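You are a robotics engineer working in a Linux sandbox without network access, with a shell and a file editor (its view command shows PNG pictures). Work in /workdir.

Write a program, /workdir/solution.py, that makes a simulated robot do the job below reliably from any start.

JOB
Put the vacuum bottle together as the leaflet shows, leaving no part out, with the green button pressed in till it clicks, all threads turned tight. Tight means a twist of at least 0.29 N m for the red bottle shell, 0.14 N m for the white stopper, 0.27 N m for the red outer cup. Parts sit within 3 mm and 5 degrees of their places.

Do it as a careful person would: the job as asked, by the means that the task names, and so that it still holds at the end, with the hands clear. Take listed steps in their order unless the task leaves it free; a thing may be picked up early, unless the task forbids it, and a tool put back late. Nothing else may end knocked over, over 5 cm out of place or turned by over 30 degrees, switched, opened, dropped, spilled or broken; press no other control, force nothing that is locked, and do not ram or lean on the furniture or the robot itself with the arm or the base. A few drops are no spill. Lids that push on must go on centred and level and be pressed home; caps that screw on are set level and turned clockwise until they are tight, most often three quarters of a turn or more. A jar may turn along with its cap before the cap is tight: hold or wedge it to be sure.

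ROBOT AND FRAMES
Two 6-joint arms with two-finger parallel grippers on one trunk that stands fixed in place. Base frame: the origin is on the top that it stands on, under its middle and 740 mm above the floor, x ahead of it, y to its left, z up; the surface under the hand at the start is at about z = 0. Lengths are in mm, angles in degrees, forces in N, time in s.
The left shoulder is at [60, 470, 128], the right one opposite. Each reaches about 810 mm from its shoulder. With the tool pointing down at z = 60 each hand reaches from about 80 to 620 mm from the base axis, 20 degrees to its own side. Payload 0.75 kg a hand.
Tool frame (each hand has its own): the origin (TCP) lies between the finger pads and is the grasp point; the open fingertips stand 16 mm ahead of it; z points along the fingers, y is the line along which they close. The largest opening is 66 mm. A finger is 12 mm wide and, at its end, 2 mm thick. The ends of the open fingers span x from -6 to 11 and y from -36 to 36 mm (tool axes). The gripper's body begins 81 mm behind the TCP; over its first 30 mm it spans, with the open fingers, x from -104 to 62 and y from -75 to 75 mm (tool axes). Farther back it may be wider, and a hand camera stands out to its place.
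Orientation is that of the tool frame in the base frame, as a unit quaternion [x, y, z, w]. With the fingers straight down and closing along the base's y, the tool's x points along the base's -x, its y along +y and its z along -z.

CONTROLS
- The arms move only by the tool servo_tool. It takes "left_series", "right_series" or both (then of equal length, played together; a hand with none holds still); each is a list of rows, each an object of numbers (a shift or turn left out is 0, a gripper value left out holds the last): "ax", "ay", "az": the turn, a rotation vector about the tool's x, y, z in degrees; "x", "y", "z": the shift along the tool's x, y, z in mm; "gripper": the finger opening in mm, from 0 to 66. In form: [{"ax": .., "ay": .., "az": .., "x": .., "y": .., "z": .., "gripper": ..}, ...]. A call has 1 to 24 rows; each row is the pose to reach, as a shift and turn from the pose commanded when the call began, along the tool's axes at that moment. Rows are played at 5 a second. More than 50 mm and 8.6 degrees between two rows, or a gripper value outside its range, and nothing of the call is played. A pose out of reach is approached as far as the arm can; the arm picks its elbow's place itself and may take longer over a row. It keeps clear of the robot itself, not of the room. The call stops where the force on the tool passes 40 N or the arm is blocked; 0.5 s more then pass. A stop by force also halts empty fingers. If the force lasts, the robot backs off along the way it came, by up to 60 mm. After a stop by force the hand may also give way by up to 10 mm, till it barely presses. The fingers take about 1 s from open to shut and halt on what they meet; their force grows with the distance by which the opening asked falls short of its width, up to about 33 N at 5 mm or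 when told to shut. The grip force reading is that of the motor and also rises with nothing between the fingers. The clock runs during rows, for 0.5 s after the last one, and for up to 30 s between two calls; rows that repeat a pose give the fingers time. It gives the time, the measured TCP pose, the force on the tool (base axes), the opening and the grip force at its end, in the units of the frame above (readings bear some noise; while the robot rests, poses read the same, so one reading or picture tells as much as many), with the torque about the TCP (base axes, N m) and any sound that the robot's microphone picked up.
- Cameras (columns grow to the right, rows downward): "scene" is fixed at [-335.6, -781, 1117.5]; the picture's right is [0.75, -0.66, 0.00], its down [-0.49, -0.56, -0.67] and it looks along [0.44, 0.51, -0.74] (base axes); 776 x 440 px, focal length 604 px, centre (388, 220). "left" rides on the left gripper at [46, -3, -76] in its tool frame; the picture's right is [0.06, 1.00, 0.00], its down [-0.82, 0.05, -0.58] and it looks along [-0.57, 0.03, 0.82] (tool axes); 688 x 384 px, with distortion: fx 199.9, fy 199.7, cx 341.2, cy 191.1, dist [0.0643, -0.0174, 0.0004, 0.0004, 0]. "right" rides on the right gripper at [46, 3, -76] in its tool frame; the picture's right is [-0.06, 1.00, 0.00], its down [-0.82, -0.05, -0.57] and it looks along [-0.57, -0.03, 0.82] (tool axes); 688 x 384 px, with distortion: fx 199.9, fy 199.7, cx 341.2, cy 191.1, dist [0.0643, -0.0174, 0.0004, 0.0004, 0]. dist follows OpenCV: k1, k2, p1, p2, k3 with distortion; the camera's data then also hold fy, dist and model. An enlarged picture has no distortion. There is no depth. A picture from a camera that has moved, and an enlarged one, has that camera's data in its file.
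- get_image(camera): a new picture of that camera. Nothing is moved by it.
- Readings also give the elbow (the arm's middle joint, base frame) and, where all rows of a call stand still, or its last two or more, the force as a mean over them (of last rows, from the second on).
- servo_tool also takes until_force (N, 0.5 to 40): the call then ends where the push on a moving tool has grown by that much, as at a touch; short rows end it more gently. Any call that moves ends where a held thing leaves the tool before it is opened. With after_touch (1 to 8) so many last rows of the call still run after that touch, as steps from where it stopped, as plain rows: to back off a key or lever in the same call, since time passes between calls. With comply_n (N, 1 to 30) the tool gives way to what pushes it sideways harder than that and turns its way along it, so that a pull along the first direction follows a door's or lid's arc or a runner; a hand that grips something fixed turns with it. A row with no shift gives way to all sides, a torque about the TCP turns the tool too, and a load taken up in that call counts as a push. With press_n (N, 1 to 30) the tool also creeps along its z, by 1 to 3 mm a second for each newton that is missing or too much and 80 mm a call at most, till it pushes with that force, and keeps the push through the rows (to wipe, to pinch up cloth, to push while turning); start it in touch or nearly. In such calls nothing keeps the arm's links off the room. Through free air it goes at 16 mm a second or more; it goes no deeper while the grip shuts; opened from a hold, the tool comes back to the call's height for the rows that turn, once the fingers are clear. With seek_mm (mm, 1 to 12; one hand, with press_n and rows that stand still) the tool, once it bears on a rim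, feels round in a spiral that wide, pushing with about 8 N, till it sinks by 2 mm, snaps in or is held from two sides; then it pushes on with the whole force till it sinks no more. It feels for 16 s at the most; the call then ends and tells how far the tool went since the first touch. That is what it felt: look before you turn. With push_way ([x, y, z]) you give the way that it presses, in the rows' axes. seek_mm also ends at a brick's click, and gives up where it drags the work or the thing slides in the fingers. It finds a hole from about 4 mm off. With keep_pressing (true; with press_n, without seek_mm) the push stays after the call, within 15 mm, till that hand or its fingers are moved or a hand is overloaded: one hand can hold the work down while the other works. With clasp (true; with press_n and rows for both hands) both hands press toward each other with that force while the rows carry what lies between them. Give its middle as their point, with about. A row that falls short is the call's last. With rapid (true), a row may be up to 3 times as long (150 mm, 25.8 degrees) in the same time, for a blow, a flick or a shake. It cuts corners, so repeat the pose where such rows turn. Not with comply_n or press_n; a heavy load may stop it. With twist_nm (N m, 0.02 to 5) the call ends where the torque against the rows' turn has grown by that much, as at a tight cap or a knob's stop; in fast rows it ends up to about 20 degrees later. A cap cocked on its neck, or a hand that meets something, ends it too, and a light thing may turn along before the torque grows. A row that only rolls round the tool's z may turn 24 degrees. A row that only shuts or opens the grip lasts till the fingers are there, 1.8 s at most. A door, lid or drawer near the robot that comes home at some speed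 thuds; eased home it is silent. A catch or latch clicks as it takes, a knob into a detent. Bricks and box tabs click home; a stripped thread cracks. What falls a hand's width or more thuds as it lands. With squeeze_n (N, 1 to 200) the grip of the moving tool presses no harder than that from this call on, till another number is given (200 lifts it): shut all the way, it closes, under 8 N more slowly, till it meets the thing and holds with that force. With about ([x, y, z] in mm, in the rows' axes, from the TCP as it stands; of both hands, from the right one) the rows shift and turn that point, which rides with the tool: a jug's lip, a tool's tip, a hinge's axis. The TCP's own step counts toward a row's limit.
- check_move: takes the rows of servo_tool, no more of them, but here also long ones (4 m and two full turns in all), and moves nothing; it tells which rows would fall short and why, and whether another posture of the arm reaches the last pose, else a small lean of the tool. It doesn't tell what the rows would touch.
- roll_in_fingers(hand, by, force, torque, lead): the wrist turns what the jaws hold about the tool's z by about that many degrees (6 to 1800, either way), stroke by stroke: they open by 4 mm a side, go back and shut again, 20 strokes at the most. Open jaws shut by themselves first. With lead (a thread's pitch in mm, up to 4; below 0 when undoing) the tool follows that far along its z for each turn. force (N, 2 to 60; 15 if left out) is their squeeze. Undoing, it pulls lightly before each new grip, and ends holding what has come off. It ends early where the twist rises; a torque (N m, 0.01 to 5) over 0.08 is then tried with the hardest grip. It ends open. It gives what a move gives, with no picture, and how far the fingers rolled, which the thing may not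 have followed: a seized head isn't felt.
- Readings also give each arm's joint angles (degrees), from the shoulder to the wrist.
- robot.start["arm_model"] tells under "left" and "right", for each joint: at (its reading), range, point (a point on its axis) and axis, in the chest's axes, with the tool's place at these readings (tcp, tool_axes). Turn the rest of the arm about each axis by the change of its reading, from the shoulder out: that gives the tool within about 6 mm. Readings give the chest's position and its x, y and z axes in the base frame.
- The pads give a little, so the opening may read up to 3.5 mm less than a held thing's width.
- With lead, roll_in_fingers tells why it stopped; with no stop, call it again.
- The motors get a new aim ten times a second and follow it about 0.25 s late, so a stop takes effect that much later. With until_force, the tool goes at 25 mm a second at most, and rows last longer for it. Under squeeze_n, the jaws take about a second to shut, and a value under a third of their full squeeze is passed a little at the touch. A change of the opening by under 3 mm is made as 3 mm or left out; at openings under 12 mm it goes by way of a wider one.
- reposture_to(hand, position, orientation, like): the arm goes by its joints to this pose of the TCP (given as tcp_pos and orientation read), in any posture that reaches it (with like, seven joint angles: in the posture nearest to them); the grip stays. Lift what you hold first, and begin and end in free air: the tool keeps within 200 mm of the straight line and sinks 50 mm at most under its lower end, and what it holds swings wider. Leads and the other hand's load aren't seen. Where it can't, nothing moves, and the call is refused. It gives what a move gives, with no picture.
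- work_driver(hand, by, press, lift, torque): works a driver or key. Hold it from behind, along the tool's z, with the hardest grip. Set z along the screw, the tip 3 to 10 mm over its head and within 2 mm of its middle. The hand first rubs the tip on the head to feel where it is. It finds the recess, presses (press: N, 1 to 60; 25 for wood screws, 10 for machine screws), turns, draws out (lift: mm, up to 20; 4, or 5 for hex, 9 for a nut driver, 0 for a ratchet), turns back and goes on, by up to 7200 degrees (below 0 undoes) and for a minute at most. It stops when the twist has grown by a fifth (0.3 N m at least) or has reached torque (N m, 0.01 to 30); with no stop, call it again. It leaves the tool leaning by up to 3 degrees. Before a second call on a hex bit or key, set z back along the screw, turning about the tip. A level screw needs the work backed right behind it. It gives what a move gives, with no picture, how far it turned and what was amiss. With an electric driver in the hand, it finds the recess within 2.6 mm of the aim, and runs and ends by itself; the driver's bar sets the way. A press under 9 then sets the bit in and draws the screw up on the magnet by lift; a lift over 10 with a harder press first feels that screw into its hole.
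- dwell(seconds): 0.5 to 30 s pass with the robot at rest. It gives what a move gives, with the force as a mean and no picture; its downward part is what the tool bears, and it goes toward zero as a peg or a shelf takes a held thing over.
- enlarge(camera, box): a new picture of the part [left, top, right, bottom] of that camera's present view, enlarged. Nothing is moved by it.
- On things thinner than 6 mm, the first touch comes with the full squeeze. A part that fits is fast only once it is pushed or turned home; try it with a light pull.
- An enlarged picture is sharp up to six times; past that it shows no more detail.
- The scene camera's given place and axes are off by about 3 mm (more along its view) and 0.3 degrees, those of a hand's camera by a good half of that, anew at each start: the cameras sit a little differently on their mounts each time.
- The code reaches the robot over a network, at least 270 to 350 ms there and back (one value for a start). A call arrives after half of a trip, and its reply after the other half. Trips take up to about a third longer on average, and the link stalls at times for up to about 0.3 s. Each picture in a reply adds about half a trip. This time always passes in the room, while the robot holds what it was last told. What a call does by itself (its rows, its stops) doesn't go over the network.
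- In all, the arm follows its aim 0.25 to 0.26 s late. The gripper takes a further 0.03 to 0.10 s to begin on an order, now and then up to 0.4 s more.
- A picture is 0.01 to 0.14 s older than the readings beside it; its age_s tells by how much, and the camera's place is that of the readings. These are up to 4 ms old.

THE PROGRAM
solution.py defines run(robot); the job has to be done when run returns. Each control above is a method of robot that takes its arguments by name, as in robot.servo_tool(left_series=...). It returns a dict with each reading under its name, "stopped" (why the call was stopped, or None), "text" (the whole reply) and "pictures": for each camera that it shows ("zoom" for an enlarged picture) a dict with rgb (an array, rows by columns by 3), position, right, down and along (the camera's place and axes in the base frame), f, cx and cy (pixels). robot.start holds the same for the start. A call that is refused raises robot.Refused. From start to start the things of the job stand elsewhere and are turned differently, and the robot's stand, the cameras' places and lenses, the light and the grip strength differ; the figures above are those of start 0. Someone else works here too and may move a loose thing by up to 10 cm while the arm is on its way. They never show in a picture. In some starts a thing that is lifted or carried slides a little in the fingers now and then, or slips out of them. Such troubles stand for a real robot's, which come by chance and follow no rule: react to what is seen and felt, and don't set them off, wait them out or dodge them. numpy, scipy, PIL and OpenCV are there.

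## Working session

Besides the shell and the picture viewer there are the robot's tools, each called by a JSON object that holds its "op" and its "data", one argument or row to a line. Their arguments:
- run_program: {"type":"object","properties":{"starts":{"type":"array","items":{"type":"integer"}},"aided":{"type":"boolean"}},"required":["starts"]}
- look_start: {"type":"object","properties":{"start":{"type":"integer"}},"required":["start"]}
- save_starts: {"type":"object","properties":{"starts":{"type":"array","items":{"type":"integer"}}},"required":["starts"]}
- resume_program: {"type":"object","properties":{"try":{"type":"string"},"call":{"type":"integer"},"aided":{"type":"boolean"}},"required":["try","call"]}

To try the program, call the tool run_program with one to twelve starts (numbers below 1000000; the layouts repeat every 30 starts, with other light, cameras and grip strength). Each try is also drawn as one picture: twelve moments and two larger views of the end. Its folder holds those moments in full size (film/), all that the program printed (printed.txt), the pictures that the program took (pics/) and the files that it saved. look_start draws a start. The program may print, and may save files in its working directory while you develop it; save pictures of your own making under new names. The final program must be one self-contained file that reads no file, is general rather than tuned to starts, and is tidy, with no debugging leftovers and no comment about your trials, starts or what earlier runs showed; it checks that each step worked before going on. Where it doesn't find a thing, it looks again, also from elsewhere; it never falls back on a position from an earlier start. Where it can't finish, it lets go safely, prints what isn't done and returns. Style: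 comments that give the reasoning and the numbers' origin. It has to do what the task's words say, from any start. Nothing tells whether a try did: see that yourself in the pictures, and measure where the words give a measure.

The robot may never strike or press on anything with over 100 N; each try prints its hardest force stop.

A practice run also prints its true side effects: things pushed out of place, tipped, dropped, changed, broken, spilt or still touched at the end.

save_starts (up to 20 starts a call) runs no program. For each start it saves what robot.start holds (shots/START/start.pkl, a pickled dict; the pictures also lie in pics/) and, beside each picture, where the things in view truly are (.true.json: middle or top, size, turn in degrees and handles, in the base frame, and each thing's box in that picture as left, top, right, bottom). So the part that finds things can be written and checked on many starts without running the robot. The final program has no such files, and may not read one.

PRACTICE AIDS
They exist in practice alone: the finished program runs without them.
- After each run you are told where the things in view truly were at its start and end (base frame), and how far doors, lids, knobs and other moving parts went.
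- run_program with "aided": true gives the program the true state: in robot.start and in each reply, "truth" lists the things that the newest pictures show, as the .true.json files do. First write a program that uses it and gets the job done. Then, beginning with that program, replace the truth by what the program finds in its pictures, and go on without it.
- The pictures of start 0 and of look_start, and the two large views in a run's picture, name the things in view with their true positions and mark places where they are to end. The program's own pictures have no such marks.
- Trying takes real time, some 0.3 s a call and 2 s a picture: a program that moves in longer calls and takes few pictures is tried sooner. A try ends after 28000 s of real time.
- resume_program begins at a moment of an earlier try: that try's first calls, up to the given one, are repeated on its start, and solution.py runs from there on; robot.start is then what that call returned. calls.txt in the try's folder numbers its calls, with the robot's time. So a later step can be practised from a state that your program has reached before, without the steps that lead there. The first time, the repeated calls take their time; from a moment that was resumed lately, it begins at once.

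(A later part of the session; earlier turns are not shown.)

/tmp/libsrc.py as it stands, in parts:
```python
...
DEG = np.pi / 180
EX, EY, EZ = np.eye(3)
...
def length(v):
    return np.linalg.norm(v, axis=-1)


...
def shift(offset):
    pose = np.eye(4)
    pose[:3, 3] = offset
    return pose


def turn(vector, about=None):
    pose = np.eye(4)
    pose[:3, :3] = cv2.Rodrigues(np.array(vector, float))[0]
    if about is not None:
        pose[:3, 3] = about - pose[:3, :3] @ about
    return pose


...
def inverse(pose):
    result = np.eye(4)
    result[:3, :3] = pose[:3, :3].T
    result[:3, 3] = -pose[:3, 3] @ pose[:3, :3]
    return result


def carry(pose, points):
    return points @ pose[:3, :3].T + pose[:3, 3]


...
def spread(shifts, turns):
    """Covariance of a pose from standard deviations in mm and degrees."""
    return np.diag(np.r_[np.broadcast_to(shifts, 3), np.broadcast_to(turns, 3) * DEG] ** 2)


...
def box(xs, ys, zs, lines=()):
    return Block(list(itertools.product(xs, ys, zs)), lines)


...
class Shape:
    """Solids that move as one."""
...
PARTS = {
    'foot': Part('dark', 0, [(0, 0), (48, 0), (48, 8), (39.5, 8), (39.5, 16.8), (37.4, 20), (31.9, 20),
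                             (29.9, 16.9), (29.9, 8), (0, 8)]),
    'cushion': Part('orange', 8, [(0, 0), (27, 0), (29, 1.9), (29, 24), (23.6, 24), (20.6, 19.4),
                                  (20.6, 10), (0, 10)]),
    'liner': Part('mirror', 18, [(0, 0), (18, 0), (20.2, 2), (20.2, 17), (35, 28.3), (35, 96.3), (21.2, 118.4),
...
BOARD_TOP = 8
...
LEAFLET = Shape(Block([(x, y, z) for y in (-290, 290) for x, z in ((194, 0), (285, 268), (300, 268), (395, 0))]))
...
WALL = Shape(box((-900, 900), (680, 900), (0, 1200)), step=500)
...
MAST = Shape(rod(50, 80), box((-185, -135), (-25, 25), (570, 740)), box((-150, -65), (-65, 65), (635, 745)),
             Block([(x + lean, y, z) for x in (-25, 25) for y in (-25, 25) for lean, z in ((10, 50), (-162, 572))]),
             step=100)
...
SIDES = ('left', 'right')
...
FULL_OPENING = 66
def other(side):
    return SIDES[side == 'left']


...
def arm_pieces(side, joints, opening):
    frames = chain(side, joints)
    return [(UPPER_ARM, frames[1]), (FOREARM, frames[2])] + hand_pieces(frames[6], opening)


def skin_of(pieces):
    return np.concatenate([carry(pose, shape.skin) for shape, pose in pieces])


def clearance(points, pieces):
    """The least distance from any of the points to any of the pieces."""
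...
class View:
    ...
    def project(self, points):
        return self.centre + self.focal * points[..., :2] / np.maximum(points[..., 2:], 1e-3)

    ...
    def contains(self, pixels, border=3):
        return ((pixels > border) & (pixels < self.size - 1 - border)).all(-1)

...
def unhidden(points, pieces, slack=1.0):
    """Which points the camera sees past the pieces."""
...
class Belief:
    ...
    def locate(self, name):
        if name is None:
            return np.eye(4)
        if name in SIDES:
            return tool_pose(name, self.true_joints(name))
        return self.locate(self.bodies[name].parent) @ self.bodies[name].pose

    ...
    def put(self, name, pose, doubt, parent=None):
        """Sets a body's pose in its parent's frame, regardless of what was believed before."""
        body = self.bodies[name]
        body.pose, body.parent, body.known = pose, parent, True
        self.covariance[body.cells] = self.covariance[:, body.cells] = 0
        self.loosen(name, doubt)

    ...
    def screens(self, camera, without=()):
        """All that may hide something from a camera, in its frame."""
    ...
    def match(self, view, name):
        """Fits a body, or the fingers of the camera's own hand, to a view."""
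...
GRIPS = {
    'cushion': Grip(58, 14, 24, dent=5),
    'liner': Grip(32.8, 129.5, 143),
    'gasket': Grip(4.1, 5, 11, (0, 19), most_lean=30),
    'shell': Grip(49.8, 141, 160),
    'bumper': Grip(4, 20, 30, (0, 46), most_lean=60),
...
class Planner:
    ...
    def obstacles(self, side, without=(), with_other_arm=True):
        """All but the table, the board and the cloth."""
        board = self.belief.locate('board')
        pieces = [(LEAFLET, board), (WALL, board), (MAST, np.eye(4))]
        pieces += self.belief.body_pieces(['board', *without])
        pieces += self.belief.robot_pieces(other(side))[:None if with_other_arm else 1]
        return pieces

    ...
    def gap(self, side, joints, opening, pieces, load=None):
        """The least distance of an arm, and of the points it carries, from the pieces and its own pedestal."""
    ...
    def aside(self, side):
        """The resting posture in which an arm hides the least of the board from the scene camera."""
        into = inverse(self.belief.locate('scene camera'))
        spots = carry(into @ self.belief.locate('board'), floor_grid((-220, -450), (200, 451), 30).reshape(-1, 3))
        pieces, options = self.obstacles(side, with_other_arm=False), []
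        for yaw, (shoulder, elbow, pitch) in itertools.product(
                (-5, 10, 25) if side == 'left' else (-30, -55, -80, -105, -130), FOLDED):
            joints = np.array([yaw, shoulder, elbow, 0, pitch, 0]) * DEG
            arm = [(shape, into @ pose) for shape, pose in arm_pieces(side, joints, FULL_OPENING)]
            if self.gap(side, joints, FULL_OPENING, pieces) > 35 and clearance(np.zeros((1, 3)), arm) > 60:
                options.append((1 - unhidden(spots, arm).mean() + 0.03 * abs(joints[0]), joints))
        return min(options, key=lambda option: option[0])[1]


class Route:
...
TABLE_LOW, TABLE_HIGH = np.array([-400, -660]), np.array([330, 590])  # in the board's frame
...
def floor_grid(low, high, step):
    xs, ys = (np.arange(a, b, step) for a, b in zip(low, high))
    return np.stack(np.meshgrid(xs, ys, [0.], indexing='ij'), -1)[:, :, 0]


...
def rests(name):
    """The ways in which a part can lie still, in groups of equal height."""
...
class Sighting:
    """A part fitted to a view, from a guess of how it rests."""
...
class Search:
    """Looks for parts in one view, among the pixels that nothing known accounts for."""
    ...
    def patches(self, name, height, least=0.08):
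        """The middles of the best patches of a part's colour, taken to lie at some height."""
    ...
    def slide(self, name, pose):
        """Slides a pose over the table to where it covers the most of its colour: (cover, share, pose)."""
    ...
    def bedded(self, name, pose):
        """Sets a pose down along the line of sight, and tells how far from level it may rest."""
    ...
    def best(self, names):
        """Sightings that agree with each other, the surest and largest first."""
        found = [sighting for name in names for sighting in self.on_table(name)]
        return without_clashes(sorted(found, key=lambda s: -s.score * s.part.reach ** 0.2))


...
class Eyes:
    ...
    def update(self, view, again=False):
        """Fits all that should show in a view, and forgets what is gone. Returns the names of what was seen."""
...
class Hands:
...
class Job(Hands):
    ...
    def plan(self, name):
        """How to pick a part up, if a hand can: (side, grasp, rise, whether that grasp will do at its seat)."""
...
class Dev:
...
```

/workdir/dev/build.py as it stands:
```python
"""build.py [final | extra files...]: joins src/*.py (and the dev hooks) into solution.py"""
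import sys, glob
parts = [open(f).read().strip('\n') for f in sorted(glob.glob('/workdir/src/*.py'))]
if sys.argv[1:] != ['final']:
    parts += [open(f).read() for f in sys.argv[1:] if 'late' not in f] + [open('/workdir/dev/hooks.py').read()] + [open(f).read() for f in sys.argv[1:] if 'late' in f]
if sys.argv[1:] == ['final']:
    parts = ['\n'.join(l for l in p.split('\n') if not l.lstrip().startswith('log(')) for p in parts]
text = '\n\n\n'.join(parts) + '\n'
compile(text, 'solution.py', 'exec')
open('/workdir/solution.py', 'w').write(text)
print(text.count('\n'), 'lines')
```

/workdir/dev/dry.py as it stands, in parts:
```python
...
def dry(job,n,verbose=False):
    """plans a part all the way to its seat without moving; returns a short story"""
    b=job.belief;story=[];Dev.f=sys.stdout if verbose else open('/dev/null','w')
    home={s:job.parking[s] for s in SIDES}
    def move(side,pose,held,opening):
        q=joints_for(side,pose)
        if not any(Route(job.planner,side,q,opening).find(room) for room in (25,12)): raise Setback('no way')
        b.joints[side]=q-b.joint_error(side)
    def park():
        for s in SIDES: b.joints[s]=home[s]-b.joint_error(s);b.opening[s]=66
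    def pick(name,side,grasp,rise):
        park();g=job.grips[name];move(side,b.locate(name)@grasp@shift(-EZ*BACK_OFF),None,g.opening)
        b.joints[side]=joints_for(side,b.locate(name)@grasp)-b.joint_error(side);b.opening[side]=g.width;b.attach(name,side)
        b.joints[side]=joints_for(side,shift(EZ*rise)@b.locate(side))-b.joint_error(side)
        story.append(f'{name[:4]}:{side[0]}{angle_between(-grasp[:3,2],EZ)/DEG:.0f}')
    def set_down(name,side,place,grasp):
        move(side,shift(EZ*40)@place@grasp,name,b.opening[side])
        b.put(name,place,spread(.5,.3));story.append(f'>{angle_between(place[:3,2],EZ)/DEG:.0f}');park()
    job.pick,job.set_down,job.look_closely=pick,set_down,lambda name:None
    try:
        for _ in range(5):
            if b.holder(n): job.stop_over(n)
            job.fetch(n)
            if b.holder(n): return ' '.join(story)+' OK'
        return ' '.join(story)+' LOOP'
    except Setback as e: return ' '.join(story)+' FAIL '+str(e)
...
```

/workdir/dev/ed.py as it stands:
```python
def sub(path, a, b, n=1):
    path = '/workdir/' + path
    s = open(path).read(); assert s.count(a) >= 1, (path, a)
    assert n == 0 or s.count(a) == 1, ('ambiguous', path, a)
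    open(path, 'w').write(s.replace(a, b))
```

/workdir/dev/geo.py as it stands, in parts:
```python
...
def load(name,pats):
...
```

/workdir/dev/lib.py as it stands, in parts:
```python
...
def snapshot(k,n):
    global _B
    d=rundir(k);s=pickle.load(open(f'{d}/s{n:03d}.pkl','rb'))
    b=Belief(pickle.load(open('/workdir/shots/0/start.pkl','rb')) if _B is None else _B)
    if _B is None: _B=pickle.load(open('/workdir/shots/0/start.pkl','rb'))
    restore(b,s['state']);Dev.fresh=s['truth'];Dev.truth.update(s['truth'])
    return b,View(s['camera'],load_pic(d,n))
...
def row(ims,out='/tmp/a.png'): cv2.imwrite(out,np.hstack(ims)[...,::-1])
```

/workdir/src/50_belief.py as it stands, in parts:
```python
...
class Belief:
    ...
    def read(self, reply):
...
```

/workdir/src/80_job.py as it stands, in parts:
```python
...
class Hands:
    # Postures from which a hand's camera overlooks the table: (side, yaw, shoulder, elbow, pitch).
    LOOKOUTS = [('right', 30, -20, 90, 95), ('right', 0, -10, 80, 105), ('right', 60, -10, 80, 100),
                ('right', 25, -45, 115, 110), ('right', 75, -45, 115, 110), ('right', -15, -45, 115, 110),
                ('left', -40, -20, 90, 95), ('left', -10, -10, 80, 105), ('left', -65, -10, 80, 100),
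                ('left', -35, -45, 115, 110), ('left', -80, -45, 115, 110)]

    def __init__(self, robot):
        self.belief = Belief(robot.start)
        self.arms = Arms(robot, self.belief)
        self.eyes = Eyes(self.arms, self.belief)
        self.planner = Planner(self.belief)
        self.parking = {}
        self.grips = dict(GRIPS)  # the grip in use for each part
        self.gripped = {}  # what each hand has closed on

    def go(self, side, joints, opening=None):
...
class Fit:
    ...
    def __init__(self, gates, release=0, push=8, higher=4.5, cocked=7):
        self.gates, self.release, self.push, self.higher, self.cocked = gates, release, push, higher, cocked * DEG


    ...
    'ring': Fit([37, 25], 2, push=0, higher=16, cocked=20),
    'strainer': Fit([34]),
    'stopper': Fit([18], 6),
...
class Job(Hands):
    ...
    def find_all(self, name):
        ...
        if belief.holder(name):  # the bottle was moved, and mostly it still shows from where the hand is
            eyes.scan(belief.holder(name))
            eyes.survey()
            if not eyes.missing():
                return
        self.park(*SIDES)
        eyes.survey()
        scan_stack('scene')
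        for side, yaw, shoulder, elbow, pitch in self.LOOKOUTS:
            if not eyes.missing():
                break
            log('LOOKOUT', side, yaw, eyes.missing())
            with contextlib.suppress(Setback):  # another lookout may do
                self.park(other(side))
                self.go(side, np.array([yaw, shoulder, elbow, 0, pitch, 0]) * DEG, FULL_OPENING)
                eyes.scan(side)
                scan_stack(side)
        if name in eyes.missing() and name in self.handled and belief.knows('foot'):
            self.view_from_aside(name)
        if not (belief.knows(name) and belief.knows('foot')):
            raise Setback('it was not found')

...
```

```bash
cd /workdir && cat > /tmp/near.py <<'E'
exec(open('/workdir/dev/lib.py').read())
import collections
res=collections.defaultdict(list)
for d in sorted(glob.glob('/workdir/runs/04[5-9]_*')):
    if not os.path.exists(d+'/data.pkl'): continue
    s=sorted(glob.glob(d+'/ck_*.pkl'))
    if not s: continue
    B=pickle.load(open(s[-1],'rb'))['state']['bodies']['board'][1]
    D=pickle.load(open(d+'/data.pkl','rb'));best={}
    last={}
    for x in D:
        if x['control']!='servo_tool': continue
        for side in SIDES:
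            q=x['q'][side]
            if side in last and abs(q-last[side]).max()<5*DEG: continue
            last[side]=q
            P=skin_of(arm_pieces(side,q,66))
            for nm,pc in (('wall',(WALL,B)),('mast',(MAST,np.eye(4))),('leaflet',(LEAFLET,B))):
                g=clearance(P,[pc])
                if nm=='wall' and abs(q[1]/DEG+45)<2 and abs(q[2]/DEG-115)<2: continue
                if g<best.get(nm,(99,))[0]: best[nm]=(round(g),os.path.basename(d),x['n'],side,(q/DEG).round(0).tolist())
    for nm in best: res[nm].append(best[nm])
for nm in res:
    print(nm)
    for r in sorted(res[nm])[:5]: print('  ',r)
E
python3 /tmp/near.py; sed -n 1,75p src/40_view.py; sed -n 190,215p src/50_belief.py
```

```text
wall
   (-79, '047_start2024', 365, 'left', [-63.0, -47.0, 116.0, -2.0, 110.0, 3.0])
   (27, '047_start2029', 346, 'left', [-49.0, -25.0, 116.0, 67.0, 74.0, 15.0])
   (35, '047_start2027', 3, 'left', [26.0, -50.0, 125.0, -0.0, 90.0, 1.0])
   (50, '049_start2041', 161, 'left', [25.0, -35.0, 120.0, 3.0, 85.0, -2.0])
   (51, '045_start2012', 371, 'left', [-48.0, -19.0, 119.0, 25.0, 54.0, -41.0])
mast
   (41, '047_start2031', 34, 'right', [83.0, 36.0, 74.0, -12.0, 68.0, 76.0])
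   (49, '047_start2029', 344, 'left', [-84.0, 23.0, 113.0, 121.0, 67.0, 31.0])
   (54, '047_start2025', 26, 'right', [85.0, 39.0, 63.0, -3.0, 64.0, 11.0])
   (58, '047_start2027', 261, 'right', [86.0, 46.0, 66.0, -64.0, 63.0, 113.0])
   (59, '049_start2042', 188, 'left', [-80.0, 29.0, 87.0, 36.0, 91.0, 47.0])
leaflet
   (6, '045_start2011', 387, 'left', [-18.0, 25.0, 97.0, 1.0, 43.0, 3.0])
   (7, '045_start2018', 680, 'right', [17.0, 22.0, 100.0, 5.0, 27.0, 0.0])
   (10, '049_start2044', 180, 'left', [1.0, 33.0, 95.0, -61.0, 75.0, 133.0])
   (17, '045_start2012', 388, 'left', [-36.0, 38.0, 79.0, 30.0, 73.0, 63.0])
   (18, '049_start2042', 390, 'left', [-35.0, 37.0, 79.0, 30.0, 72.0, -116.0])
# ---------------------------------------------------------------------------------------------
# Pictures, and the fit of a shape's edges to them. All of it is in the camera's frame.

# Colours as they were measured in pictures that show the board's wood as WOOD: the direction in RGB,
# how many degrees it may be off, and the range of lengths from shade to light.
WOOD = np.array([96, 72, 52])
COLOURS = {
    'wood': ((73, 55, 40), 2.0, 40, 190), 'table': ((49, 66, 57), 2.0, 50, 240),
    'red': ((95, 25, 19), 5.5, 30, 200), 'orange': ((88, 43, 20), 4.5, 45, 240),
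    'yellow': ((79, 59, 19), 4.5, 55, 280), 'green': ((42, 77, 48), 4.0, 40, 200),
    'white': ((60, 58, 55), 2.5, 85, 450), 'cream': ((64, 59, 49), 2.2, 85, 420),
    'metal': ((60, 58, 55), 4.0, 0, 250), 'dark': ((60, 57, 56), 3.5, 0, 100),
    'mirror': ((59, 60, 54), 12, 0, 450),
}


class View:
    DIRECTIONS = 8

    def __init__(self, camera, picture, gain=1):
        self.camera, self.gain = camera, gain
        self.rgb = picture['rgb']
        self.focal = picture['f']
        self.centre = np.array([picture['cx'], picture['cy']]) - 0.5
        self.size = np.array(self.rgb.shape[1::-1])
        # In logarithms an edge is as strong in shade as in light; the 20 damps the grain of dark parts.
        self.log = np.log(cv2.GaussianBlur(self.rgb.astype(np.float32), (0, 0), 0.8) + 20)
        self.edge_maps, self.tints = None, {}

    def project(self, points):
        return self.centre + self.focal * points[..., :2] / np.maximum(points[..., 2:], 1e-3)

    def rays(self, pixels):
        return unit(np.c_[(pixels - self.centre) / self.focal, np.ones(len(pixels))])

    def contains(self, pixels, border=3):
        return ((pixels > border) & (pixels < self.size - 1 - border)).all(-1)

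    def cells(self, pixels):
        """Row and column of the nearest pixels."""
        return tuple(np.clip(pixels[..., i] + 0.5, 0, self.size[i] - 1).astype(np.intp) for i in (1, 0))

    def evidence(self, colour, pixels):
        """Near 1 where pixels have a colour, near -1 where they show wood or table instead, else near 0."""
        if colour not in self.tints:
            shown = (np.exp(self.log[::2, ::2]) - 19.5) * self.gain
            light = length(shown)
            weights = []
            for direction, tolerance, darkest, lightest in map(COLOURS.get, dict.fromkeys((colour, 'wood', 'table'))):
                angle = np.arccos(np.clip(shown @ unit(np.array(direction)) / light, -1, 1))
                width = np.hypot(tolerance * DEG, 1.5 / light)  # the grain is about 1.5 levels
                beyond = np.log(np.clip(light, darkest, lightest) / light) / 0.15
                weights.append(np.exp(-0.5 * (angle / width) ** 2 - 0.5 * beyond ** 2) * 3 * DEG / width)
            self.tints[colour] = (weights[0] - sum(weights[1:])) / (sum(weights) + 0.03)
            if colour == 'mirror':  # it shows the wood too, but in streaks that the board does not have
                grey, window = self.log[::2, ::2].mean(2), (int(np.clip(self.focal / 250, 5, 15)) | 1,) * 2
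                streaks = np.sqrt(abs(cv2.blur(grey * grey, window) - cv2.blur(grey, window) ** 2))
                self.tints[colour] = np.maximum(self.tints[colour], np.clip(streaks / 0.04 - 1.3, -1, 1))
        rows, columns = self.cells(pixels)
        return self.tints[colour][rows // 2, columns // 2] * self.contains(pixels, 0)

    def edge_likeness(self, pixels, normals, tolerance):
        """Near 1 where an edge runs close by in the right direction, near 0 in clutter or blank."""
        if self.edge_maps is None:
            smooth = cv2.GaussianBlur(self.log, (0, 0), 0.9)
            dx, dy = (cv2.Sobel(smooth, cv2.CV_32F, *order) * 250 for order in ((1, 0), (0, 1)))
            grain = np.median(np.hypot(dx, dy).max(2))
            level = max(50, 3.5 * grain)
            found = cv2.Canny(dx.astype(np.int16), dy.astype(np.int16), 0.6 * level, level, L2gradient=True) > 0
            doubled = np.arctan2(2 * (dx * dy).sum(2), (dx * dx - dy * dy).sum(2))
            self.edge_maps = np.array([
                cv2.distanceTransform(np.uint8(~(found & (np.cos(doubled - angle) > np.cos(36 * DEG)))), cv2.DIST_L2, 3)
                for angle in np.arange(self.DIRECTIONS) * 2 * np.pi / self.DIRECTIONS]).clip(0, 999)
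        way = np.round(np.arctan2(normals[:, 1], normals[:, 0]) * self.DIRECTIONS / np.pi).astype(int)
        rows, columns = self.cells(pixels)
                self.fuse(name, 'board', shift(EZ * depths.max()) @ pose, np.outer(row, row) / 0.5 ** 2)

    def robot_pieces(self, side):
        return ([(PEDESTAL, shift(SHOULDER[side]))]
                + arm_pieces(side, self.true_joints(side), self.opening[side]))

    def body_pieces(self, without=()):
        return [(body.shape, self.locate(name)) for name, body in self.bodies.items()
                if body.shape and self.knows(name) and name not in without]

    def screens(self, camera, without=()):
        """All that may hide something from a camera, in its frame."""
        pieces = self.body_pieces(['board', *without]) + [(MAST, np.eye(4))]
        if self.knows('board') and 'board' not in without:
            pieces.append((NESTS, self.locate('board')))
        for side in SIDES:
            arm = self.robot_pieces(side)
            if camera == side + ' camera':  # its own housing is behind it
                arm = arm[:-3] if side in without else arm[:-3] + arm[-2:]
            pieces += arm
        into = inverse(self.locate(camera))
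        return [(shape, into @ pose) for shape, pose in pieces]

    def match(self, view, name):
        """Fits a body, or the fingers of the camera's own hand, to a view."""
        if name in SIDES:
```

```bash
cd /workdir && cat > /tmp/cover.py <<'E'
exec(open('/workdir/dev/lib.py').read())
b,vl=snapshot('52_3009',40);_,vr=snapshot('52_3009',16)
b,_=snapshot('52_3009',40)
views={'left':vl,'right':vr}
park={'left':np.array([-5,-35,120,0,85,0])*DEG,'right':np.array([-30,-50,125,0,90,0])*DEG}
def seen(lk,y0):
    side,yaw,sh,el,pi,*sp=lk
    b.bodies['board'].pose=shift((363,y0,0))
    b.joints=dict(park);b.joints[side]=np.array([yaw,sh,el,0,pi,(sp or [0])[0]])*DEG;b.offsets[:]=0
    G=carry(b.locate('board'),floor_grid(TABLE_LOW,TABLE_HIGH,30))+EZ*15
    P=carry(inverse(b.locate(side+' camera')),G.reshape(-1,3));v=views[side]
    ok=v.contains(v.project(P),12)&unhidden(P,b.screens(side+' camera',list(PARTS)))&(P[:,2]>0)
    return np.where(ok,length(P),9999).reshape(G.shape[:2]),Planner(b).gap(side,b.joints[side],66,[(WALL,b.locate('board')),(MAST,np.eye(4)),(LEAFLET,b.locate('board'))])
def show(maps):
    for i in range(maps[0].shape[0]-1,-1,-1):
        print('  |  '.join(''.join(' ' if d>999 else str(int(d/100)) for d in m[i,::-1]) for m in maps))
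if __name__=='__main__':
  L=Hands.LOOKOUTS
  for y0 in (-40,):
    old=np.min([seen(l,y0)[0] for l in L],0);wo=np.min([seen(l,y0)[0] for l in L[:-2]],0)
    N=[('left',-25,-45,115,110),('left',-85,-15,95,120)]
    new=np.min([seen(l,y0)[0] for l in L[:-2]+N],0)
    print(y0,[round(seen(l,y0)[1]) for l in L+N]);show([old,wo,new])
E
python3 /tmp/cover.py
```

```text
-40 [70, 70, 70, 70, 70, 70, 57, 70, 70, -10, -86, 20, 49]
555555555555566666666666655555555555555555  |  555555555555566666666666655555555555555555  |  555555555555566666666666655555555555555555
555555555555566666666665555555555555555556  |  555555555555566666666665555555555555555556  |  555555555555566666666665555555555555555556
555555555555555666666555555555555555555556  |  555555555555555666666555555555555555555556  |  555555555555555666666555555555555555555556
444444445555555556665555555555444444445566  |  444444445555555556665555555555444444445566  |  444444445555555556665555555555444444445566
444444444455555555555555555544444444444555  |  444444444455555555555555555544444444444555  |  444444444455555555555555555544444444444555
444444444455555555555555544444444444444555  |  444444444455555555555555544444444444444555  |  444444444455555555555555544444444444444555
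444444444444455555555555444444444444444444  |  444444444444455555555555444444444444444444  |  444444444444455555555555444444444444444444
444444444444445555555544444444444444444444  |  444444444444445555555544444444444444444444  |  444444444444445555555544444444444444444444
444444444444444555554444444444444444444444  |  444444444444444555554444444444444444444444  |  444444444444444555554444444444444444444444
444444444444444445544444444444444444444444  |  444444444444444445544444444444444444444444  |  444444444444444445544444444444444444444444
444444444444444444444444444444444444444444  |  444444444444444444444444444444444444444444  |  444444444444444444444444444444444444444444
443333444444444444444444444444443334444444  |  443333444444444444444444444444443334444444  |  443333444444444444444444444444443334444444
443333333444444444444444444433343333444444  |  443333333444444444444444444433343333444444  |  443333333444444444444444444433343333444444
433333333344444444444444444334333333334444  |  888333433344444444444444444334333333334444  |  333333333344444444444444444334333333334444
333333334334444444444444444433333333333444  |  888777766334444444444444444433333333333444  |  333333334334444444444444444433333333333444
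333333333433444444444444334333333333333344  |   99988877633444444444444334333333333333344  |  333333333433444444444444334333333333333344
333333333333344444444444334333333333333344  |   99988877733344444444444334333333333333344  |  333333333333344444444444334333333333333344
3   33333343344444444444343333337  3333334  |      88877773344444444444343333337  3333334  |  3   33333333344444444444343333337  3333334
     33333343444444444443333333      33334  |       88777763444444444443333333      33334  |       33333333444444444443333333      33334
      333334344444444444433333        3334  |        877776344444444444433333        3334  |        333333334444444444433333        3334
      333334444444444444433333        3334  |        887776644444444444433333        3334  |        333333334444444444433333        3334
      833334444444444444433333        3344  |        887776544444444444433333        3344  |        333333334444444444433333        3344
      33333444444   4444433333         344  |        88777655444   4444433333         344  |        33333333444   4444433333         344
      33333444444   45444433338             |        88776655444   45444433338             |        33333334444   45444433338           
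     333334444444  445446 333338            |       8887 6665544  445446 33333             |       333336344444  445446633333           
```

```bash
cd /workdir && python3 - <<'E'
exec(open('/workdir/dev/ed.py').read())
sub('src/80_job.py',"('left', -35, -45, 115, 110), ('left', -80, -45, 115, 110)]","('left', -22, -45, 115, 110), ('left', -85, -15, 97, 117)]")
sub('src/80_job.py',"""            with contextlib.suppress(Setback):  # another lookout may do
                self.park(other(side))
                self.go(side, np.array([yaw, shoulder, elbow, 0, pitch, 0]) * DEG, FULL_OPENING)
""","""            joints = np.array([yaw, shoulder, elbow, 0, pitch, 0]) * DEG
            if self.planner.gap(side, joints, FULL_OPENING, self.planner.obstacles(side, [name], False)) < 10:
                continue  # leaning back, the elbow may come too near the wall
            with contextlib.suppress(Setback):  # another lookout may do
                self.park(other(side))
                self.go(side, joints, FULL_OPENING)
""")
E
cat > /tmp/st.py <<'E'
exec(open('/workdir/dev/lib.py').read())
Dev.f=open('/dev/null','w')
L0=LEAFLET
ims=[]
for n in [2,7,8,9,10,11,12,13,16,18,20,22,24,28,32,40,44,45]:
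    try: b,v=snapshot('52_3009',n)
    except Exception as e: continue
    e=Eyes.__new__(Eyes);e.belief=b;e.leads={}
    os.chdir('/tmp');e.update(v)
    p=v.project(carry(inverse(b.locate(v.camera)),np.array([538,-89,20.])))
    if not v.contains(p): continue
    out=[]
    for LEAFLET in (L0,Shape(box((500,501),(0,1),(0,1)))):
        S=Search(b,v);r=[]
        for g in rests('strainer')[1:2]:
            for spot in S.patches('strainer',22):
                if length(spot[:2]-(538,-89))<50:
                    tries=[S.slide('strainer',shift((*spot[:2],BOARD_TOP))@pose) for pose in g]
                    for _,share,pose in sorted(tries,key=lambda t:-t[0])[:3]:
                        s=Sighting(S,'strainer',*S.bedded('strainer',pose))
                        r.append((round(s.match.quality,2),round(s.match.share,2))+((round(s.tint,2),round(s.halo,2),round(s.score,2),carry(s.pose,s.part.centre).round(0).tolist(),s.pose[:3,2].round(1).tolist()) if hasattr(s,'score') else ()))
        out.append(max(r) if r else None)
    print(n,v.camera,round(v.focal),*out,sep='\n    ')
    x,y=p.astype(int);r=int(v.focal*70/length(carry(inverse(b.locate(v.camera)),np.array([538,-89,20.]))))
    ims.append(cv2.resize(cv2.getRectSubPix(v.rgb,(2*r,2*r),(float(x),float(y))),(250,250),interpolation=cv2.INTER_CUBIC))
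row(ims[:6])
E
python3 /tmp/st.py 2>&1 | sed 's/np.float64//g; s/np.float32//g'
```

```text
2
    scene camera
    1564
    None
    ((0.63), 1.0, (0.58), (0.49), (0.62), [540.0, -88.0, 18.0], [1.0, 0.1, -0.0])
8
    scene camera
    3594
    ((0.58), 1.0, (0.03), (0.49), (0.35), [537.0, -90.0, 21.0], [1.0, 0.1, 0.0])
    ((0.42), 1.0, (0.78), (0.69), (0.39), [558.0, -95.0, 13.0], [0.1, 1.0, -0.1])
9
    scene camera
    1310
    ((0.67), 1.0, (-0.04), (0.55), (0.37), [540.0, -87.0, 17.0], [1.0, 0.1, 0.0])
    ((0.68), 1.0, (0.58), (0.52), (0.66), [542.0, -86.0, 16.0], [1.0, 0.1, 0.0])
11
    scene camera
    3636
    ((0.56), 1.0, (0.02), (0.43), (0.35), [537.0, -90.0, 22.0], [1.0, 0.1, 0.0])
    ((0.36), 1.0)
12
    scene camera
    1834
    ((0.62), 1.0, (0.02), (0.5), (0.38), [541.0, -86.0, 17.0], [1.0, 0.0, 0.0])
    ((0.63), 1.0, (0.61), (0.49), (0.63), [541.0, -86.0, 17.0], [1.0, 0.0, 0.0])
13
    scene camera
    3594
    ((0.56), 1.0, (0.02), (0.48), (0.33), [538.0, -89.0, 20.0], [1.0, 0.1, 0.0])
    ((0.37), 1.0)
16
    right camera
    190
    None
    ((0.54), 0.9, (0.69), (0.64), (0.49), [549.0, -87.0, 9.0], [0.1, 1.0, 0.2])
18
    right camera
    190
    ((0.66), 0.67, (0.08), (0.47), (0.45), [549.0, -90.0, 21.0], [0.8, -0.5, 0.3])
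    ((0.51), 0.91, (0.4), (0.62), (0.36), [541.0, -92.0, 18.0], [0.1, 1.0, 0.0])
22
    right camera
    190
    None
    None
40
    left camera
    190
    None
    ((0.65), 1.0, (0.94), (0.47), (0.78), [557.0, -99.0, 17.0], [-0.9, -0.0, 0.4])
44
    left camera
    190
    None
    ((0.62), 1.0, (0.89), (0.57), (0.68), [554.0, -101.0, 15.0], [0.8, -0.3, -0.5])
```

```bash
cd /workdir && sed -n 350,462p src/80_job.py; grep -n "'strainer'" src/20_shapes.py | head; sed -n '/^PARTS/,/^}/p' src/20_shapes.py
```

```text
    # ----- bringing a part to its seat

    def seat_stations(self, name):
        release = FITS[name].release
        return self.planner.stations(name, GRIPS[name], shift(EZ * release) @ self.seat(name),
                                     self.entry(name) - release, letting_go=True)

    def best_stopover(self, name, arrival):
        """The place on the board from which a part is best taken on; arrival(place) is (cost, ...) of getting there."""
        planner, seat, best = self.planner, self.seat_stations(name), (np.inf, None, None)
        for rank, places in enumerate(planner.resting_places(name)):
            for place in places:
                way = arrival(place)
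                if way[0] < best[0]:
                    take = planner.stations(name, GRIPS[name], place, 40)
                    onward = planner.cheapest(GRIPS[name], take, seat, angle_between(place[:3, 2], EZ))[0]
                    cost = way[0] + min(onward, 25 + 10 * rank)  # a further stopover may still help
                    if cost < best[0]:
                        best = (cost, place, way)
            if best[0] < 20:
                break
        return best

    def plan(self, name):
        """How to pick a part up, if a hand can: (side, grasp, rise, whether that grasp will do at its seat)."""
        belief, planner = self.belief, self.planner
        belief.keep_above_floor(name)
        if name in REVERSIBLE and belief.locate(name)[2, 2] < 0:
            belief.bodies[name].pose = belief.bodies[name].pose @ turn(EX * np.pi, PARTS[name].centre)
        sideways, height, tilt = self.misfit(name)
        grip = self.grips[name] = ACROSS_GASKET if name == 'gasket' and tilt > 18 * DEG else GRIPS[name]
        rise = max(40, self.entry(name) - height) if sideways < 20 else 40
        take = planner.stations(name, grip, belief.locate(name), rise)
        cost, side, grasp = np.inf, None, None
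        if grip is GRIPS[name] and name == self.due():
            cost, side, grasp = planner.cheapest(grip, take, self.seat_stations(name), tilt)
        log('PLAN', name, cost, side)
        if cost > 16:
            total, _, way = self.best_stopover(name, lambda place: planner.cheapest(
                grip, take, planner.stations(name, grip, place, 40, letting_go=True), tilt))
            log('STOPOVER', total, way and way[:2])
            if cost >= total + 4:
                return way and (*way[1:], rise, False)
        return side, grasp, rise, True

    def in_the_way(self, name):
        """The loose part nearby, if any, that keeps the hands from a part."""
        belief = self.belief
        gaps = {n: clearance(self.eyes.skin(name), [(PARTS[n], belief.locate(n))])
                for n in PARTS if belief.knows(n) and n not in (name, *belief.stack())}
        neighbours = sorted((n for n in gaps if gaps[n] < Turned.MARGIN), key=gaps.get)
        try:
            for neighbour in neighbours:
                belief.bodies[neighbour].known = False
                if self.plan(name):
                    return neighbour
        finally:
            for neighbour in neighbours:
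                belief.bodies[neighbour].known = True
        return None

    def fetch(self, name):
        """Picks a part up for its seat; where no grasp will do, it or what is in the way is set down elsewhere."""
        plan = self.belief.locate(name)[2, 2] > 0.85 and self.plan(name)
        if not plan:  # an odd pose may be an error of a look from afar
            self.look_closely(name)
            plan = self.plan(name)
        if not plan:
            name = self.in_the_way(name)
            log('IN THE WAY', name)
            plan = name and self.plan(name)
        if not plan:
            raise Setback('no hand can get at it')
        side, grasp, rise, direct = plan
        self.handled[name], self.offers = len(self.arms.sounds), 0
        self.pick(name, side, grasp, rise)
        if not direct:
            self.stop_over(name)

    def stop_over(self, name):
        """Sets the held part down where another grasp, or the other hand, can take it."""
        side = self.belief.holder(name)
        base = inverse(self.belief.relative(name, side))
        _, place, way = self.best_stopover(
            name, lambda place: self.planner.best_station(side, name, base, self.grips[name].width + 6, place, 40))
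        log('SET DOWN', place is not None and place[:3, 2:].T)
        if way is None:
            raise Setback('there is no place to set it down')
        self.set_down(name, side, place, way[1])

    def put_on(self, name):
        """Takes the held part to its seat and lets it go there. A grasp that has failed twice is given up."""
        belief, fit, side = self.belief, FITS[name], self.belief.holder(name)
        self.offers += 1
        if self.offers % 3 == 0 or self.grips[name] is not GRIPS[name]:
            return self.stop_over(name)
        base = inverse(belief.relative(name, side))
        for release in fit.release + np.array([0, 1.5, 3]):  # a deep grip has to let go a little earlier
            _, grasp = self.planner.best_station(side, name, base, GRIPS[name].width + 6,
                                                 shift(EZ * release) @ self.seat(name), self.entry(name) - release)
            if grasp is not None:
                break
        else:
            return self.stop_over(name)
        log('HOVER', name, release)
        self.come_to(side, shift(EZ * self.entry(name)) @ self.seat(name) @ grasp)
        belief.loosen(name, spread(1, 1.5))
        belief.loosen('foot', spread((2, 2, 0), 0))
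        if not (self.check_hold(name, side) or name in self.eyes.look('scene', self.eyes.skin(name, *self.done))):
            return self.stop_over(name)  # brought down blindly, it might knock the liner over
        for gate in fit.gates:
            self.thread_in(name, side, gate, max(gate - 8, release))
        self.sink(name, side, self.seat(name), release - 3 * bool(fit.push), fit.push)
174:    'strainer': Part('metal', 146, [(0, 0), (11, 0), (11.8, 0.7), (11.8, 34), (16, 34), (16, 43), (9.6, 43),
PARTS = {
    'foot': Part('dark', 0, [(0, 0), (48, 0), (48, 8), (39.5, 8), (39.5, 16.8), (37.4, 20), (31.9, 20),
                             (29.9, 16.9), (29.9, 8), (0, 8)]),
    'cushion': Part('orange', 8, [(0, 0), (27, 0), (29, 1.9), (29, 24), (23.6, 24), (20.6, 19.4),
                                  (20.6, 10), (0, 10)]),
    'liner': Part('mirror', 18, [(0, 0), (18, 0), (20.2, 2), (20.2, 17), (35, 28.3), (35, 96.3), (21.2, 118.4),
                                 (21.2, 123.4), (16.4, 123.4), (16.4, 143.5), (15.2, 145), (14.3, 145),
                                 (13.2, 143), (13.2, 100), (0, 100)]),
    'gasket': Part('white', 141.4, [(18, 0), (21, 0), (21, 11), (18, 11), (16.9, 9.4), (16.9, 1.4)]),
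    'shell': Part('red', 8, [(41.1, 0), (43, 0), (43, 114.6), (28.4, 136), (24.9, 136), (24.9, 160), (16.6, 160),
                             (16.6, 171.2), (16, 172), (13.2, 172), (13.2, 157), (22, 157), (22, 138),
                             (39.7, 114), (39.7, 2)]),
    'bumper': Part('dark', 8, [(44.9, 0), (48, 0), (48, 30), (44.9, 30), (44, 27.7), (44, 0.9)]),
    'ring': Part('yellow', 143, [(26.5, 0), (31, 0), (31, 8), (26.5, 8)], tube(11, 17, 6, (44, 0, 1))),
    'strainer': Part('metal', 146, [(0, 0), (11, 0), (11.8, 0.7), (11.8, 34), (16, 34), (16, 43), (9.6, 43),
                                    (9.6, 3), (0, 3)]),
    'stopper': Part('white', 169, [(17.9, 0), (20, 0), (20, 27.3), (18.4, 29), (5.5, 29), (4.3, 26.8),
                                   (4.3, 23), (0, 23), (0, 20), (16.9, 20), (16.9, 1.8)]),
    'button': Part('green', 193, [(0, 0), (2.9, 0), (3.9, 0.8), (3.9, 5), (9, 5), (9, 12.7), (7.5, 14.5),
                                  (0, 14.5)]),
    'inner cup': Part('cream', 168, [(21.5, 0), (24, 0), (24, 41.8), (22, 44), (0, 44), (0, 41), (21.5, 41)]),
    'outer cup': Part('red', 151, [(26.5, 0), (29.5, 0), (29.5, 62.7), (27.6, 65), (0, 65), (0, 62), (26.5, 62)]),
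}
```

```bash
cd /workdir && cat > /tmp/pl.py <<'E'
exec(open('/workdir/dev/lib.py').read())
b,v=snapshot('52_3009',13)
j=Job.__new__(Job);j.belief=b;j.planner=Planner(b);j.grips=dict(GRIPS);j.done=list(PARTS)[:7]
print(b.locate('board')[:3,3])
P=PARTS['strainer']
for dx in (0,-2,-4,-7):
  for hd in (4,):
    pose=shift((538+dx,-89,20))@turn(EZ*hd*DEG)@turn(EY*90*DEG)@shift(-P.centre)
    b.put('strainer',pose,spread(1,1));b.bodies['strainer'].known=True
    print(dx,'gap to leaflet',clearance(carry(pose,P.skin),[(LEAFLET,b.locate('board'))]))
    r=j.plan('strainer');print(r and (r[0],(pose@r[1]).round(2),r[2:]))
E
python3 /tmp/pl.py; python3 -c "
import json,glob
f=glob.glob('/workdir/shots/0/**/*scene*.true.json',recursive=True)[0]
j=json.load(open(f));j=j if isinstance(j,list) else j['things']
print([t for t in j if 'leaf' in t['name']])"
```

```text
[363.13 -40.34  -0.04]
0 gap to leaflet -0.8494144103492545
[0 0s] PLAN strainer inf None
[0 0s] STOPOVER inf None
None
-2 gap to leaflet 1.0442590940764944
[0 0s] PLAN strainer inf None
[0 0s] STOPOVER 41.61 ['38.999598885664966' 'right']
('right', array([[  0.85,   0.07,   0.51, 543.23],
       [  0.19,  -0.96,  -0.19, -87.25],
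       [  0.48,   0.26,  -0.84,  27.4 ],
       [  0.  ,   0.  ,   0.  ,   1.  ]]), (40, False))
-4 gap to leaflet 2.9379325985021296
[0 0s] PLAN strainer inf None
[0 0s] STOPOVER 29.47 ['26.854286217087285' 'right']
('right', array([[  0.96,   0.07,   0.26, 543.13],
       [  0.07,  -1.  ,   0.02, -88.36],
       [  0.26,   0.  ,  -0.97,  24.7 ],
       [  0.  ,   0.  ,   0.  ,   1.  ]]), (40, False))
-7 gap to leaflet 5.859558453988228
[0 0s] PLAN strainer inf None
[0 0s] STOPOVER 26.67 ['24.044256575052405' 'right']
('right', array([[  0.96,   0.07,   0.26, 540.13],
       [  0.07,  -1.  ,   0.02, -88.36],
       [  0.26,   0.  ,  -0.97,  24.7 ],
       [  0.  ,   0.  ,   0.  ,   1.  ]]), (40, False))
[{'name': 'leaflet', 'centre': [658.0, -47.0, 133.0], 'size': [420.0, 193.0, 265.0], 'yaw': -90.0, 'tilt': 0, 'foot_top_z': [0.0, 265.0], 'box': [429, 42, 584, 228]}]
```

```bash
cd /workdir && cat > /tmp/c2.py <<'E'
__name__='x'
exec(open('/tmp/cover.py').read())
N=[('right',38,30,42,70,165),('left',-38,30,42,70,-165),('right',38,30,42,70,90)]
for y0 in (-40,110):
    print(y0,[round(seen(l,y0)[1]) for l in N]);show([seen(l,y0)[0] for l in N])
for l in N:
    q=np.array([*l[1:4],0,*l[4:]])*DEG;seen(l,0);print(skin_of(arm_pieces(l[0],q,66)[2:])[:,2].min(),b.locate(l[0]+' camera')[:3,2:].T.round(2))
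E
python3 /tmp/c2.py; for k in 044_start1009 047_start2024 047_start2029; do grep -m14 "LOOKOUT" runs/$k/log.txt | sed -n '1p;$p'; done; grep -c LOOKOUT runs/04[4579]*/log.txt | grep -v ":0" | sed 's/runs.//; s/.log.txt//' | tr '\n' ' '
```

```text
-40 [70, 70, 70]
          544444444433444                   |             444334444444445                  |               44444443344444444455         
         5544444443333333444                |          4444333333444444445                 |                444333333                   
         554444443333333334444              |       44444433333333444444455                |                 43333333                   
        554444444333333333444444            |      444444333333333344444455                |                  3333333                   
       5554444443333333333344444455         |   5554444443333333333444444555               |                  33333333                  
       5554444443333333333344444455556      |  555544444433333333334444445555              |                   33333333                 
      55554444443 333333333444444555        |  555544444433333333 344444455555             |                    33333333                
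     65555444444   3333333444444455         |   5554444443333333   44444455555             |                     3333333                
    665555444444    33333344444455          |    554444443333333   44  44555556            |                      333333                
    66555554444     3333344444445           |     5444444433333     444445555666           |                       333333               
   666555554444      33344444444            |       44444443333     444455555666           |                                            
   66665555544       4444444444             |        444444444       444555556666          |                                            
    666555554         44 44444              |         4444444         4 55556666           |                                            
      665555           44 44                |          44444           5 55566             |                                            
       65555           4444                 |           4444           555566              |                                            
        655             44                  |            44             5556               |                                            
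         6              4                   |                            56                |                                            
                                            |                                              |                                            
                                            |                                              |                                            
                                            |                                              |                                            
                                            |                                              |                                            
                                            |                                              |                                            
                                            |                                              |                                            
                                            |                                              |                                            
                                            |                                              |                                            
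110 [70, 70, 70]
               544444444433444              |                  444334444444445             |                    44444443344444444455    
              5544444443333333444           |               4444333333444444445            |                     444333333              
              554444443333333334444         |            44444433333333444444455           |                      43333333              
             554444444333333333444444       |           444444333333333344444455           |                       3333333              
            5554444443333333333344444455    |        5554444443333333333444444555          |                       33333333             
            555444444333333333334444445555  |      5555544444433333333334444445555         |                        33333333            
           55554444443 333333333444444555   |       555544444433333333 344444455555        |                         33333333           
          65555444444   3333333444444455    |        5554444443333333   44444455555        |                          3333333           
         665555444444    33333344444455     |         554444443333333   444444555556       |                           333333           
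         66555554444     3333344444445      |          5444444433333     444445555666      |                            333333          
        666555554444      33344444444       |            44444443333     444455555666      |                                            
        66665555544       4444444444        |             444444444       444555556666     |                                            
         666555554         44444444         |              4444444         4555556666      |                                            
           665555           44444           |               44444           5555566        |                                            
            65555           4444            |                4444           555566         |                                            
             655             44             |                 44             5556          |                                            
              6              4              |                                 56           |                                            
                                            |                                              |                                            
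                                            |                                              |                                            
                                            |                                              |                                            
                                            |                                              |                                            
                                            |                                              |                                            
                                            |                                              |                                            
                                            |                                              |                                            
                                            |                                              |                                            
274.4473706868335 [[  0.11  -0.05  -0.99]
 [526.37 -96.07 381.97]]
274.4473706868335 [[  0.12   0.06  -0.99]
 [526.26  94.27 380.68]]
258.7551370683854 [[  0.73  -0.16  -0.67]
 [477.82 -85.94 356.96]]
[23 12s] LOOKOUT right 30 ['gasket', 'strainer']
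[69 116s] LOOKOUT right 60 ['strainer']
[22 13s] LOOKOUT right 30 ['inner cup']
[67 118s] LOOKOUT right 60 ['inner cup']
[26 11s] LOOKOUT right 30 ['ring', 'strainer', 'outer cup']
[76 125s] LOOKOUT right 60 ['strainer']
044_start1002:5 044_start1003:5 044_start1004:4 044_start1008:103 044_start1009:33 044_start1010:2 044_start1011:4 044_start1076:4 044_start78:4 045_start2011:7 045_start2013:55 045_start2014:1 045_start2015:1 045_start2016:4 045_start2017:1 045_start2020:4 047_start2022:3 047_start2023:3 047_start2024:55 047_start2026:3 047_start2028:1 047_start2029:33 047_start2030:99 049_start2034:4 049_start2035:2 049_start2037:4 049_start2039:3 049_start2040:4 049_start2042:4 049_start2043:55 049_start2044:1 049_start2045:1 
```

```bash
cd /workdir && sed -n 90,120p dev/hooks.py; for k in 049_start2043 045_start2013 047_start2030; do grep "LOOKOUT left -80" runs/$k/log.txt | head -2; done; python3 - <<'E'
exec(open('/workdir/dev/ed.py').read())
s=open('src/80_job.py').read()
a=s.index("    # Postures from which a hand's camera");b=s.index("    def __init__(self, robot):")
s=s[:a]+'''    # Postures from which a hand's camera overlooks the table: (side, yaw, shoulder, elbow, pitch, spin). With the
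    # wrist spun round, it looks straight down on the board's far half, and so behind what hides that from the others.
    LOOKOUTS = [('right', 30, -20, 90, 95, 0), ('right', 0, -10, 80, 105, 0), ('right', 60, -10, 80, 100, 0),
                ('right', 25, -45, 115, 110, 0), ('right', 75, -45, 115, 110, 0), ('right', 38, 30, 42, 70, 160),
                ('left', -38, 30, 42, 70, -160), ('left', -40, -20, 90, 95, 0), ('left', -10, -10, 80, 105, 0),
                ('left', -65, -10, 80, 100, 0), ('left', -85, -15, 97, 117, 0), ('left', -22, -45, 115, 110, 0),
                ('right', -15, -45, 115, 110, 0)]

'''+s[b:]
open('src/80_job.py','w').write(s)
sub('src/80_job.py',"for side, yaw, shoulder, elbow, pitch in self.LOOKOUTS:","for side, yaw, shoulder, elbow, pitch, spin in self.LOOKOUTS:")
sub('src/80_job.py',"joints = np.array([yaw, shoulder, elbow, 0, pitch, 0]) * DEG\n            if self.planner","joints = np.array([yaw, shoulder, elbow, 0, pitch, spin]) * DEG\n            if self.planner")
E
python3 dev/build.py dev/late_fresh.py
```

```text
def experiment(job):
    job.assemble(); job.leave(); print('left', list(PARTS)[len(job.done):])
_run = run
def run(robot):
    if 'truth' in robot.start: Dev.truth = {t['name']: t for t in robot.start['truth']}
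    t0 = time.process_time()
    try: experiment(resumed(robot)) if 'RESUME' in globals() else _run(robot)
    except Exception:
        import traceback; log(traceback.format_exc()); print(traceback.format_exc()[-200:])
    finally:
        log('END cpu', time.process_time() - t0); pickle.dump(Dev.data, open('data.pkl', 'wb'))
[55 96s] LOOKOUT left -80 ['strainer']
[95 159s] LOOKOUT left -80 ['strainer']
[78 141s] LOOKOUT left -80 ['strainer']
[120 205s] LOOKOUT left -80 ['strainer']
[191 296s] LOOKOUT left -80 ['gasket']
[237 378s] LOOKOUT left -80 ['gasket']
2689 lines
```

{"op": "resume_program", "data": {
  "try": "050_start3009",
  "call": 660,
  "aided": true
}}

```text
start 3009: the program ran to its end; ended at 1208 s after 71 calls; force stops 0; side effects: none; picture: runs/053_start3009/film.png
truly, at the start (base frame, mm): orange cushion middle [197.0, -102.0, 20.0], turned 30.0 degrees; bottle liner middle [318.0, -210.0, 81.0], turned -90.0 degrees; white gasket middle [229.0, -410.0, 14.0], turned -56.0 degrees; grey bumper ring middle [477.0, -321.0, 23.0], turned -76.0 degrees; yellow carrying ring middle [335.0, 282.0, 12.0], turned 38.0 degrees; tea strainer middle [401.0, -32.0, 30.0], turned -70.0 degrees; cream inner cup middle [487.0, -153.0, 30.0], turned 57.0 degrees; red bottle shell middle [418.0, 125.0, 51.0], turned -99.0 degrees; white stopper middle [220.0, 262.0, 23.0], turned 96.0 degrees; green pouring button middle [294.0, -395.0, 15.0], turned 136.0 degrees; red outer cup middle [380.0, -448.0, 41.0], turned -106.0 degrees; bottle foot middle [308.0, -40.0, 18.0], turned -90.0 degrees; bottle work board middle [363.0, -40.0, 10.0], turned -90.0 degrees; leaflet middle [656.0, -40.0, 133.0], turned -90.0 degrees;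 yellow teacloth middle [307.0, -604.0, 26.0], its own corners [[311.0, -573.0, 1.0], [401.0, -646.0, 1.0], [336.0, -546.0, 1.0], [192.0, -616.0, 1.0]], 17% lying open
truly, at the end (base frame, mm): grey bumper ring middle [308.0, -42.0, 31.0], turned -46.0 degrees; yellow carrying ring middle [307.0, -57.0, 155.0], turned -91.0 degrees; tea strainer middle [538.0, -89.0, 20.0], turned 94.0 degrees; cream inner cup middle [487.0, -153.0, 30.0], turned 57.0 degrees; red bottle shell middle [308.0, -42.0, 102.0], turned -52.0 degrees; white stopper middle [220.0, 262.0, 23.0], turned 96.0 degrees; green pouring button middle [294.0, -395.0, 15.0], turned 136.0 degrees; red outer cup middle [380.0, -448.0, 41.0], turned -106.0 degrees; yellow teacloth middle [307.0, -604.0, 26.0], its own corners [[311.0, -573.0, 1.0], [401.0, -646.0, 1.0], [336.0, -546.0, 1.0], [192.0, -616.0, 1.0]], 17% lying open
strainer: it was not found
['foot', 'cushion', 'liner', 'gasket', 'shell', 'bumper', 'ring']
```

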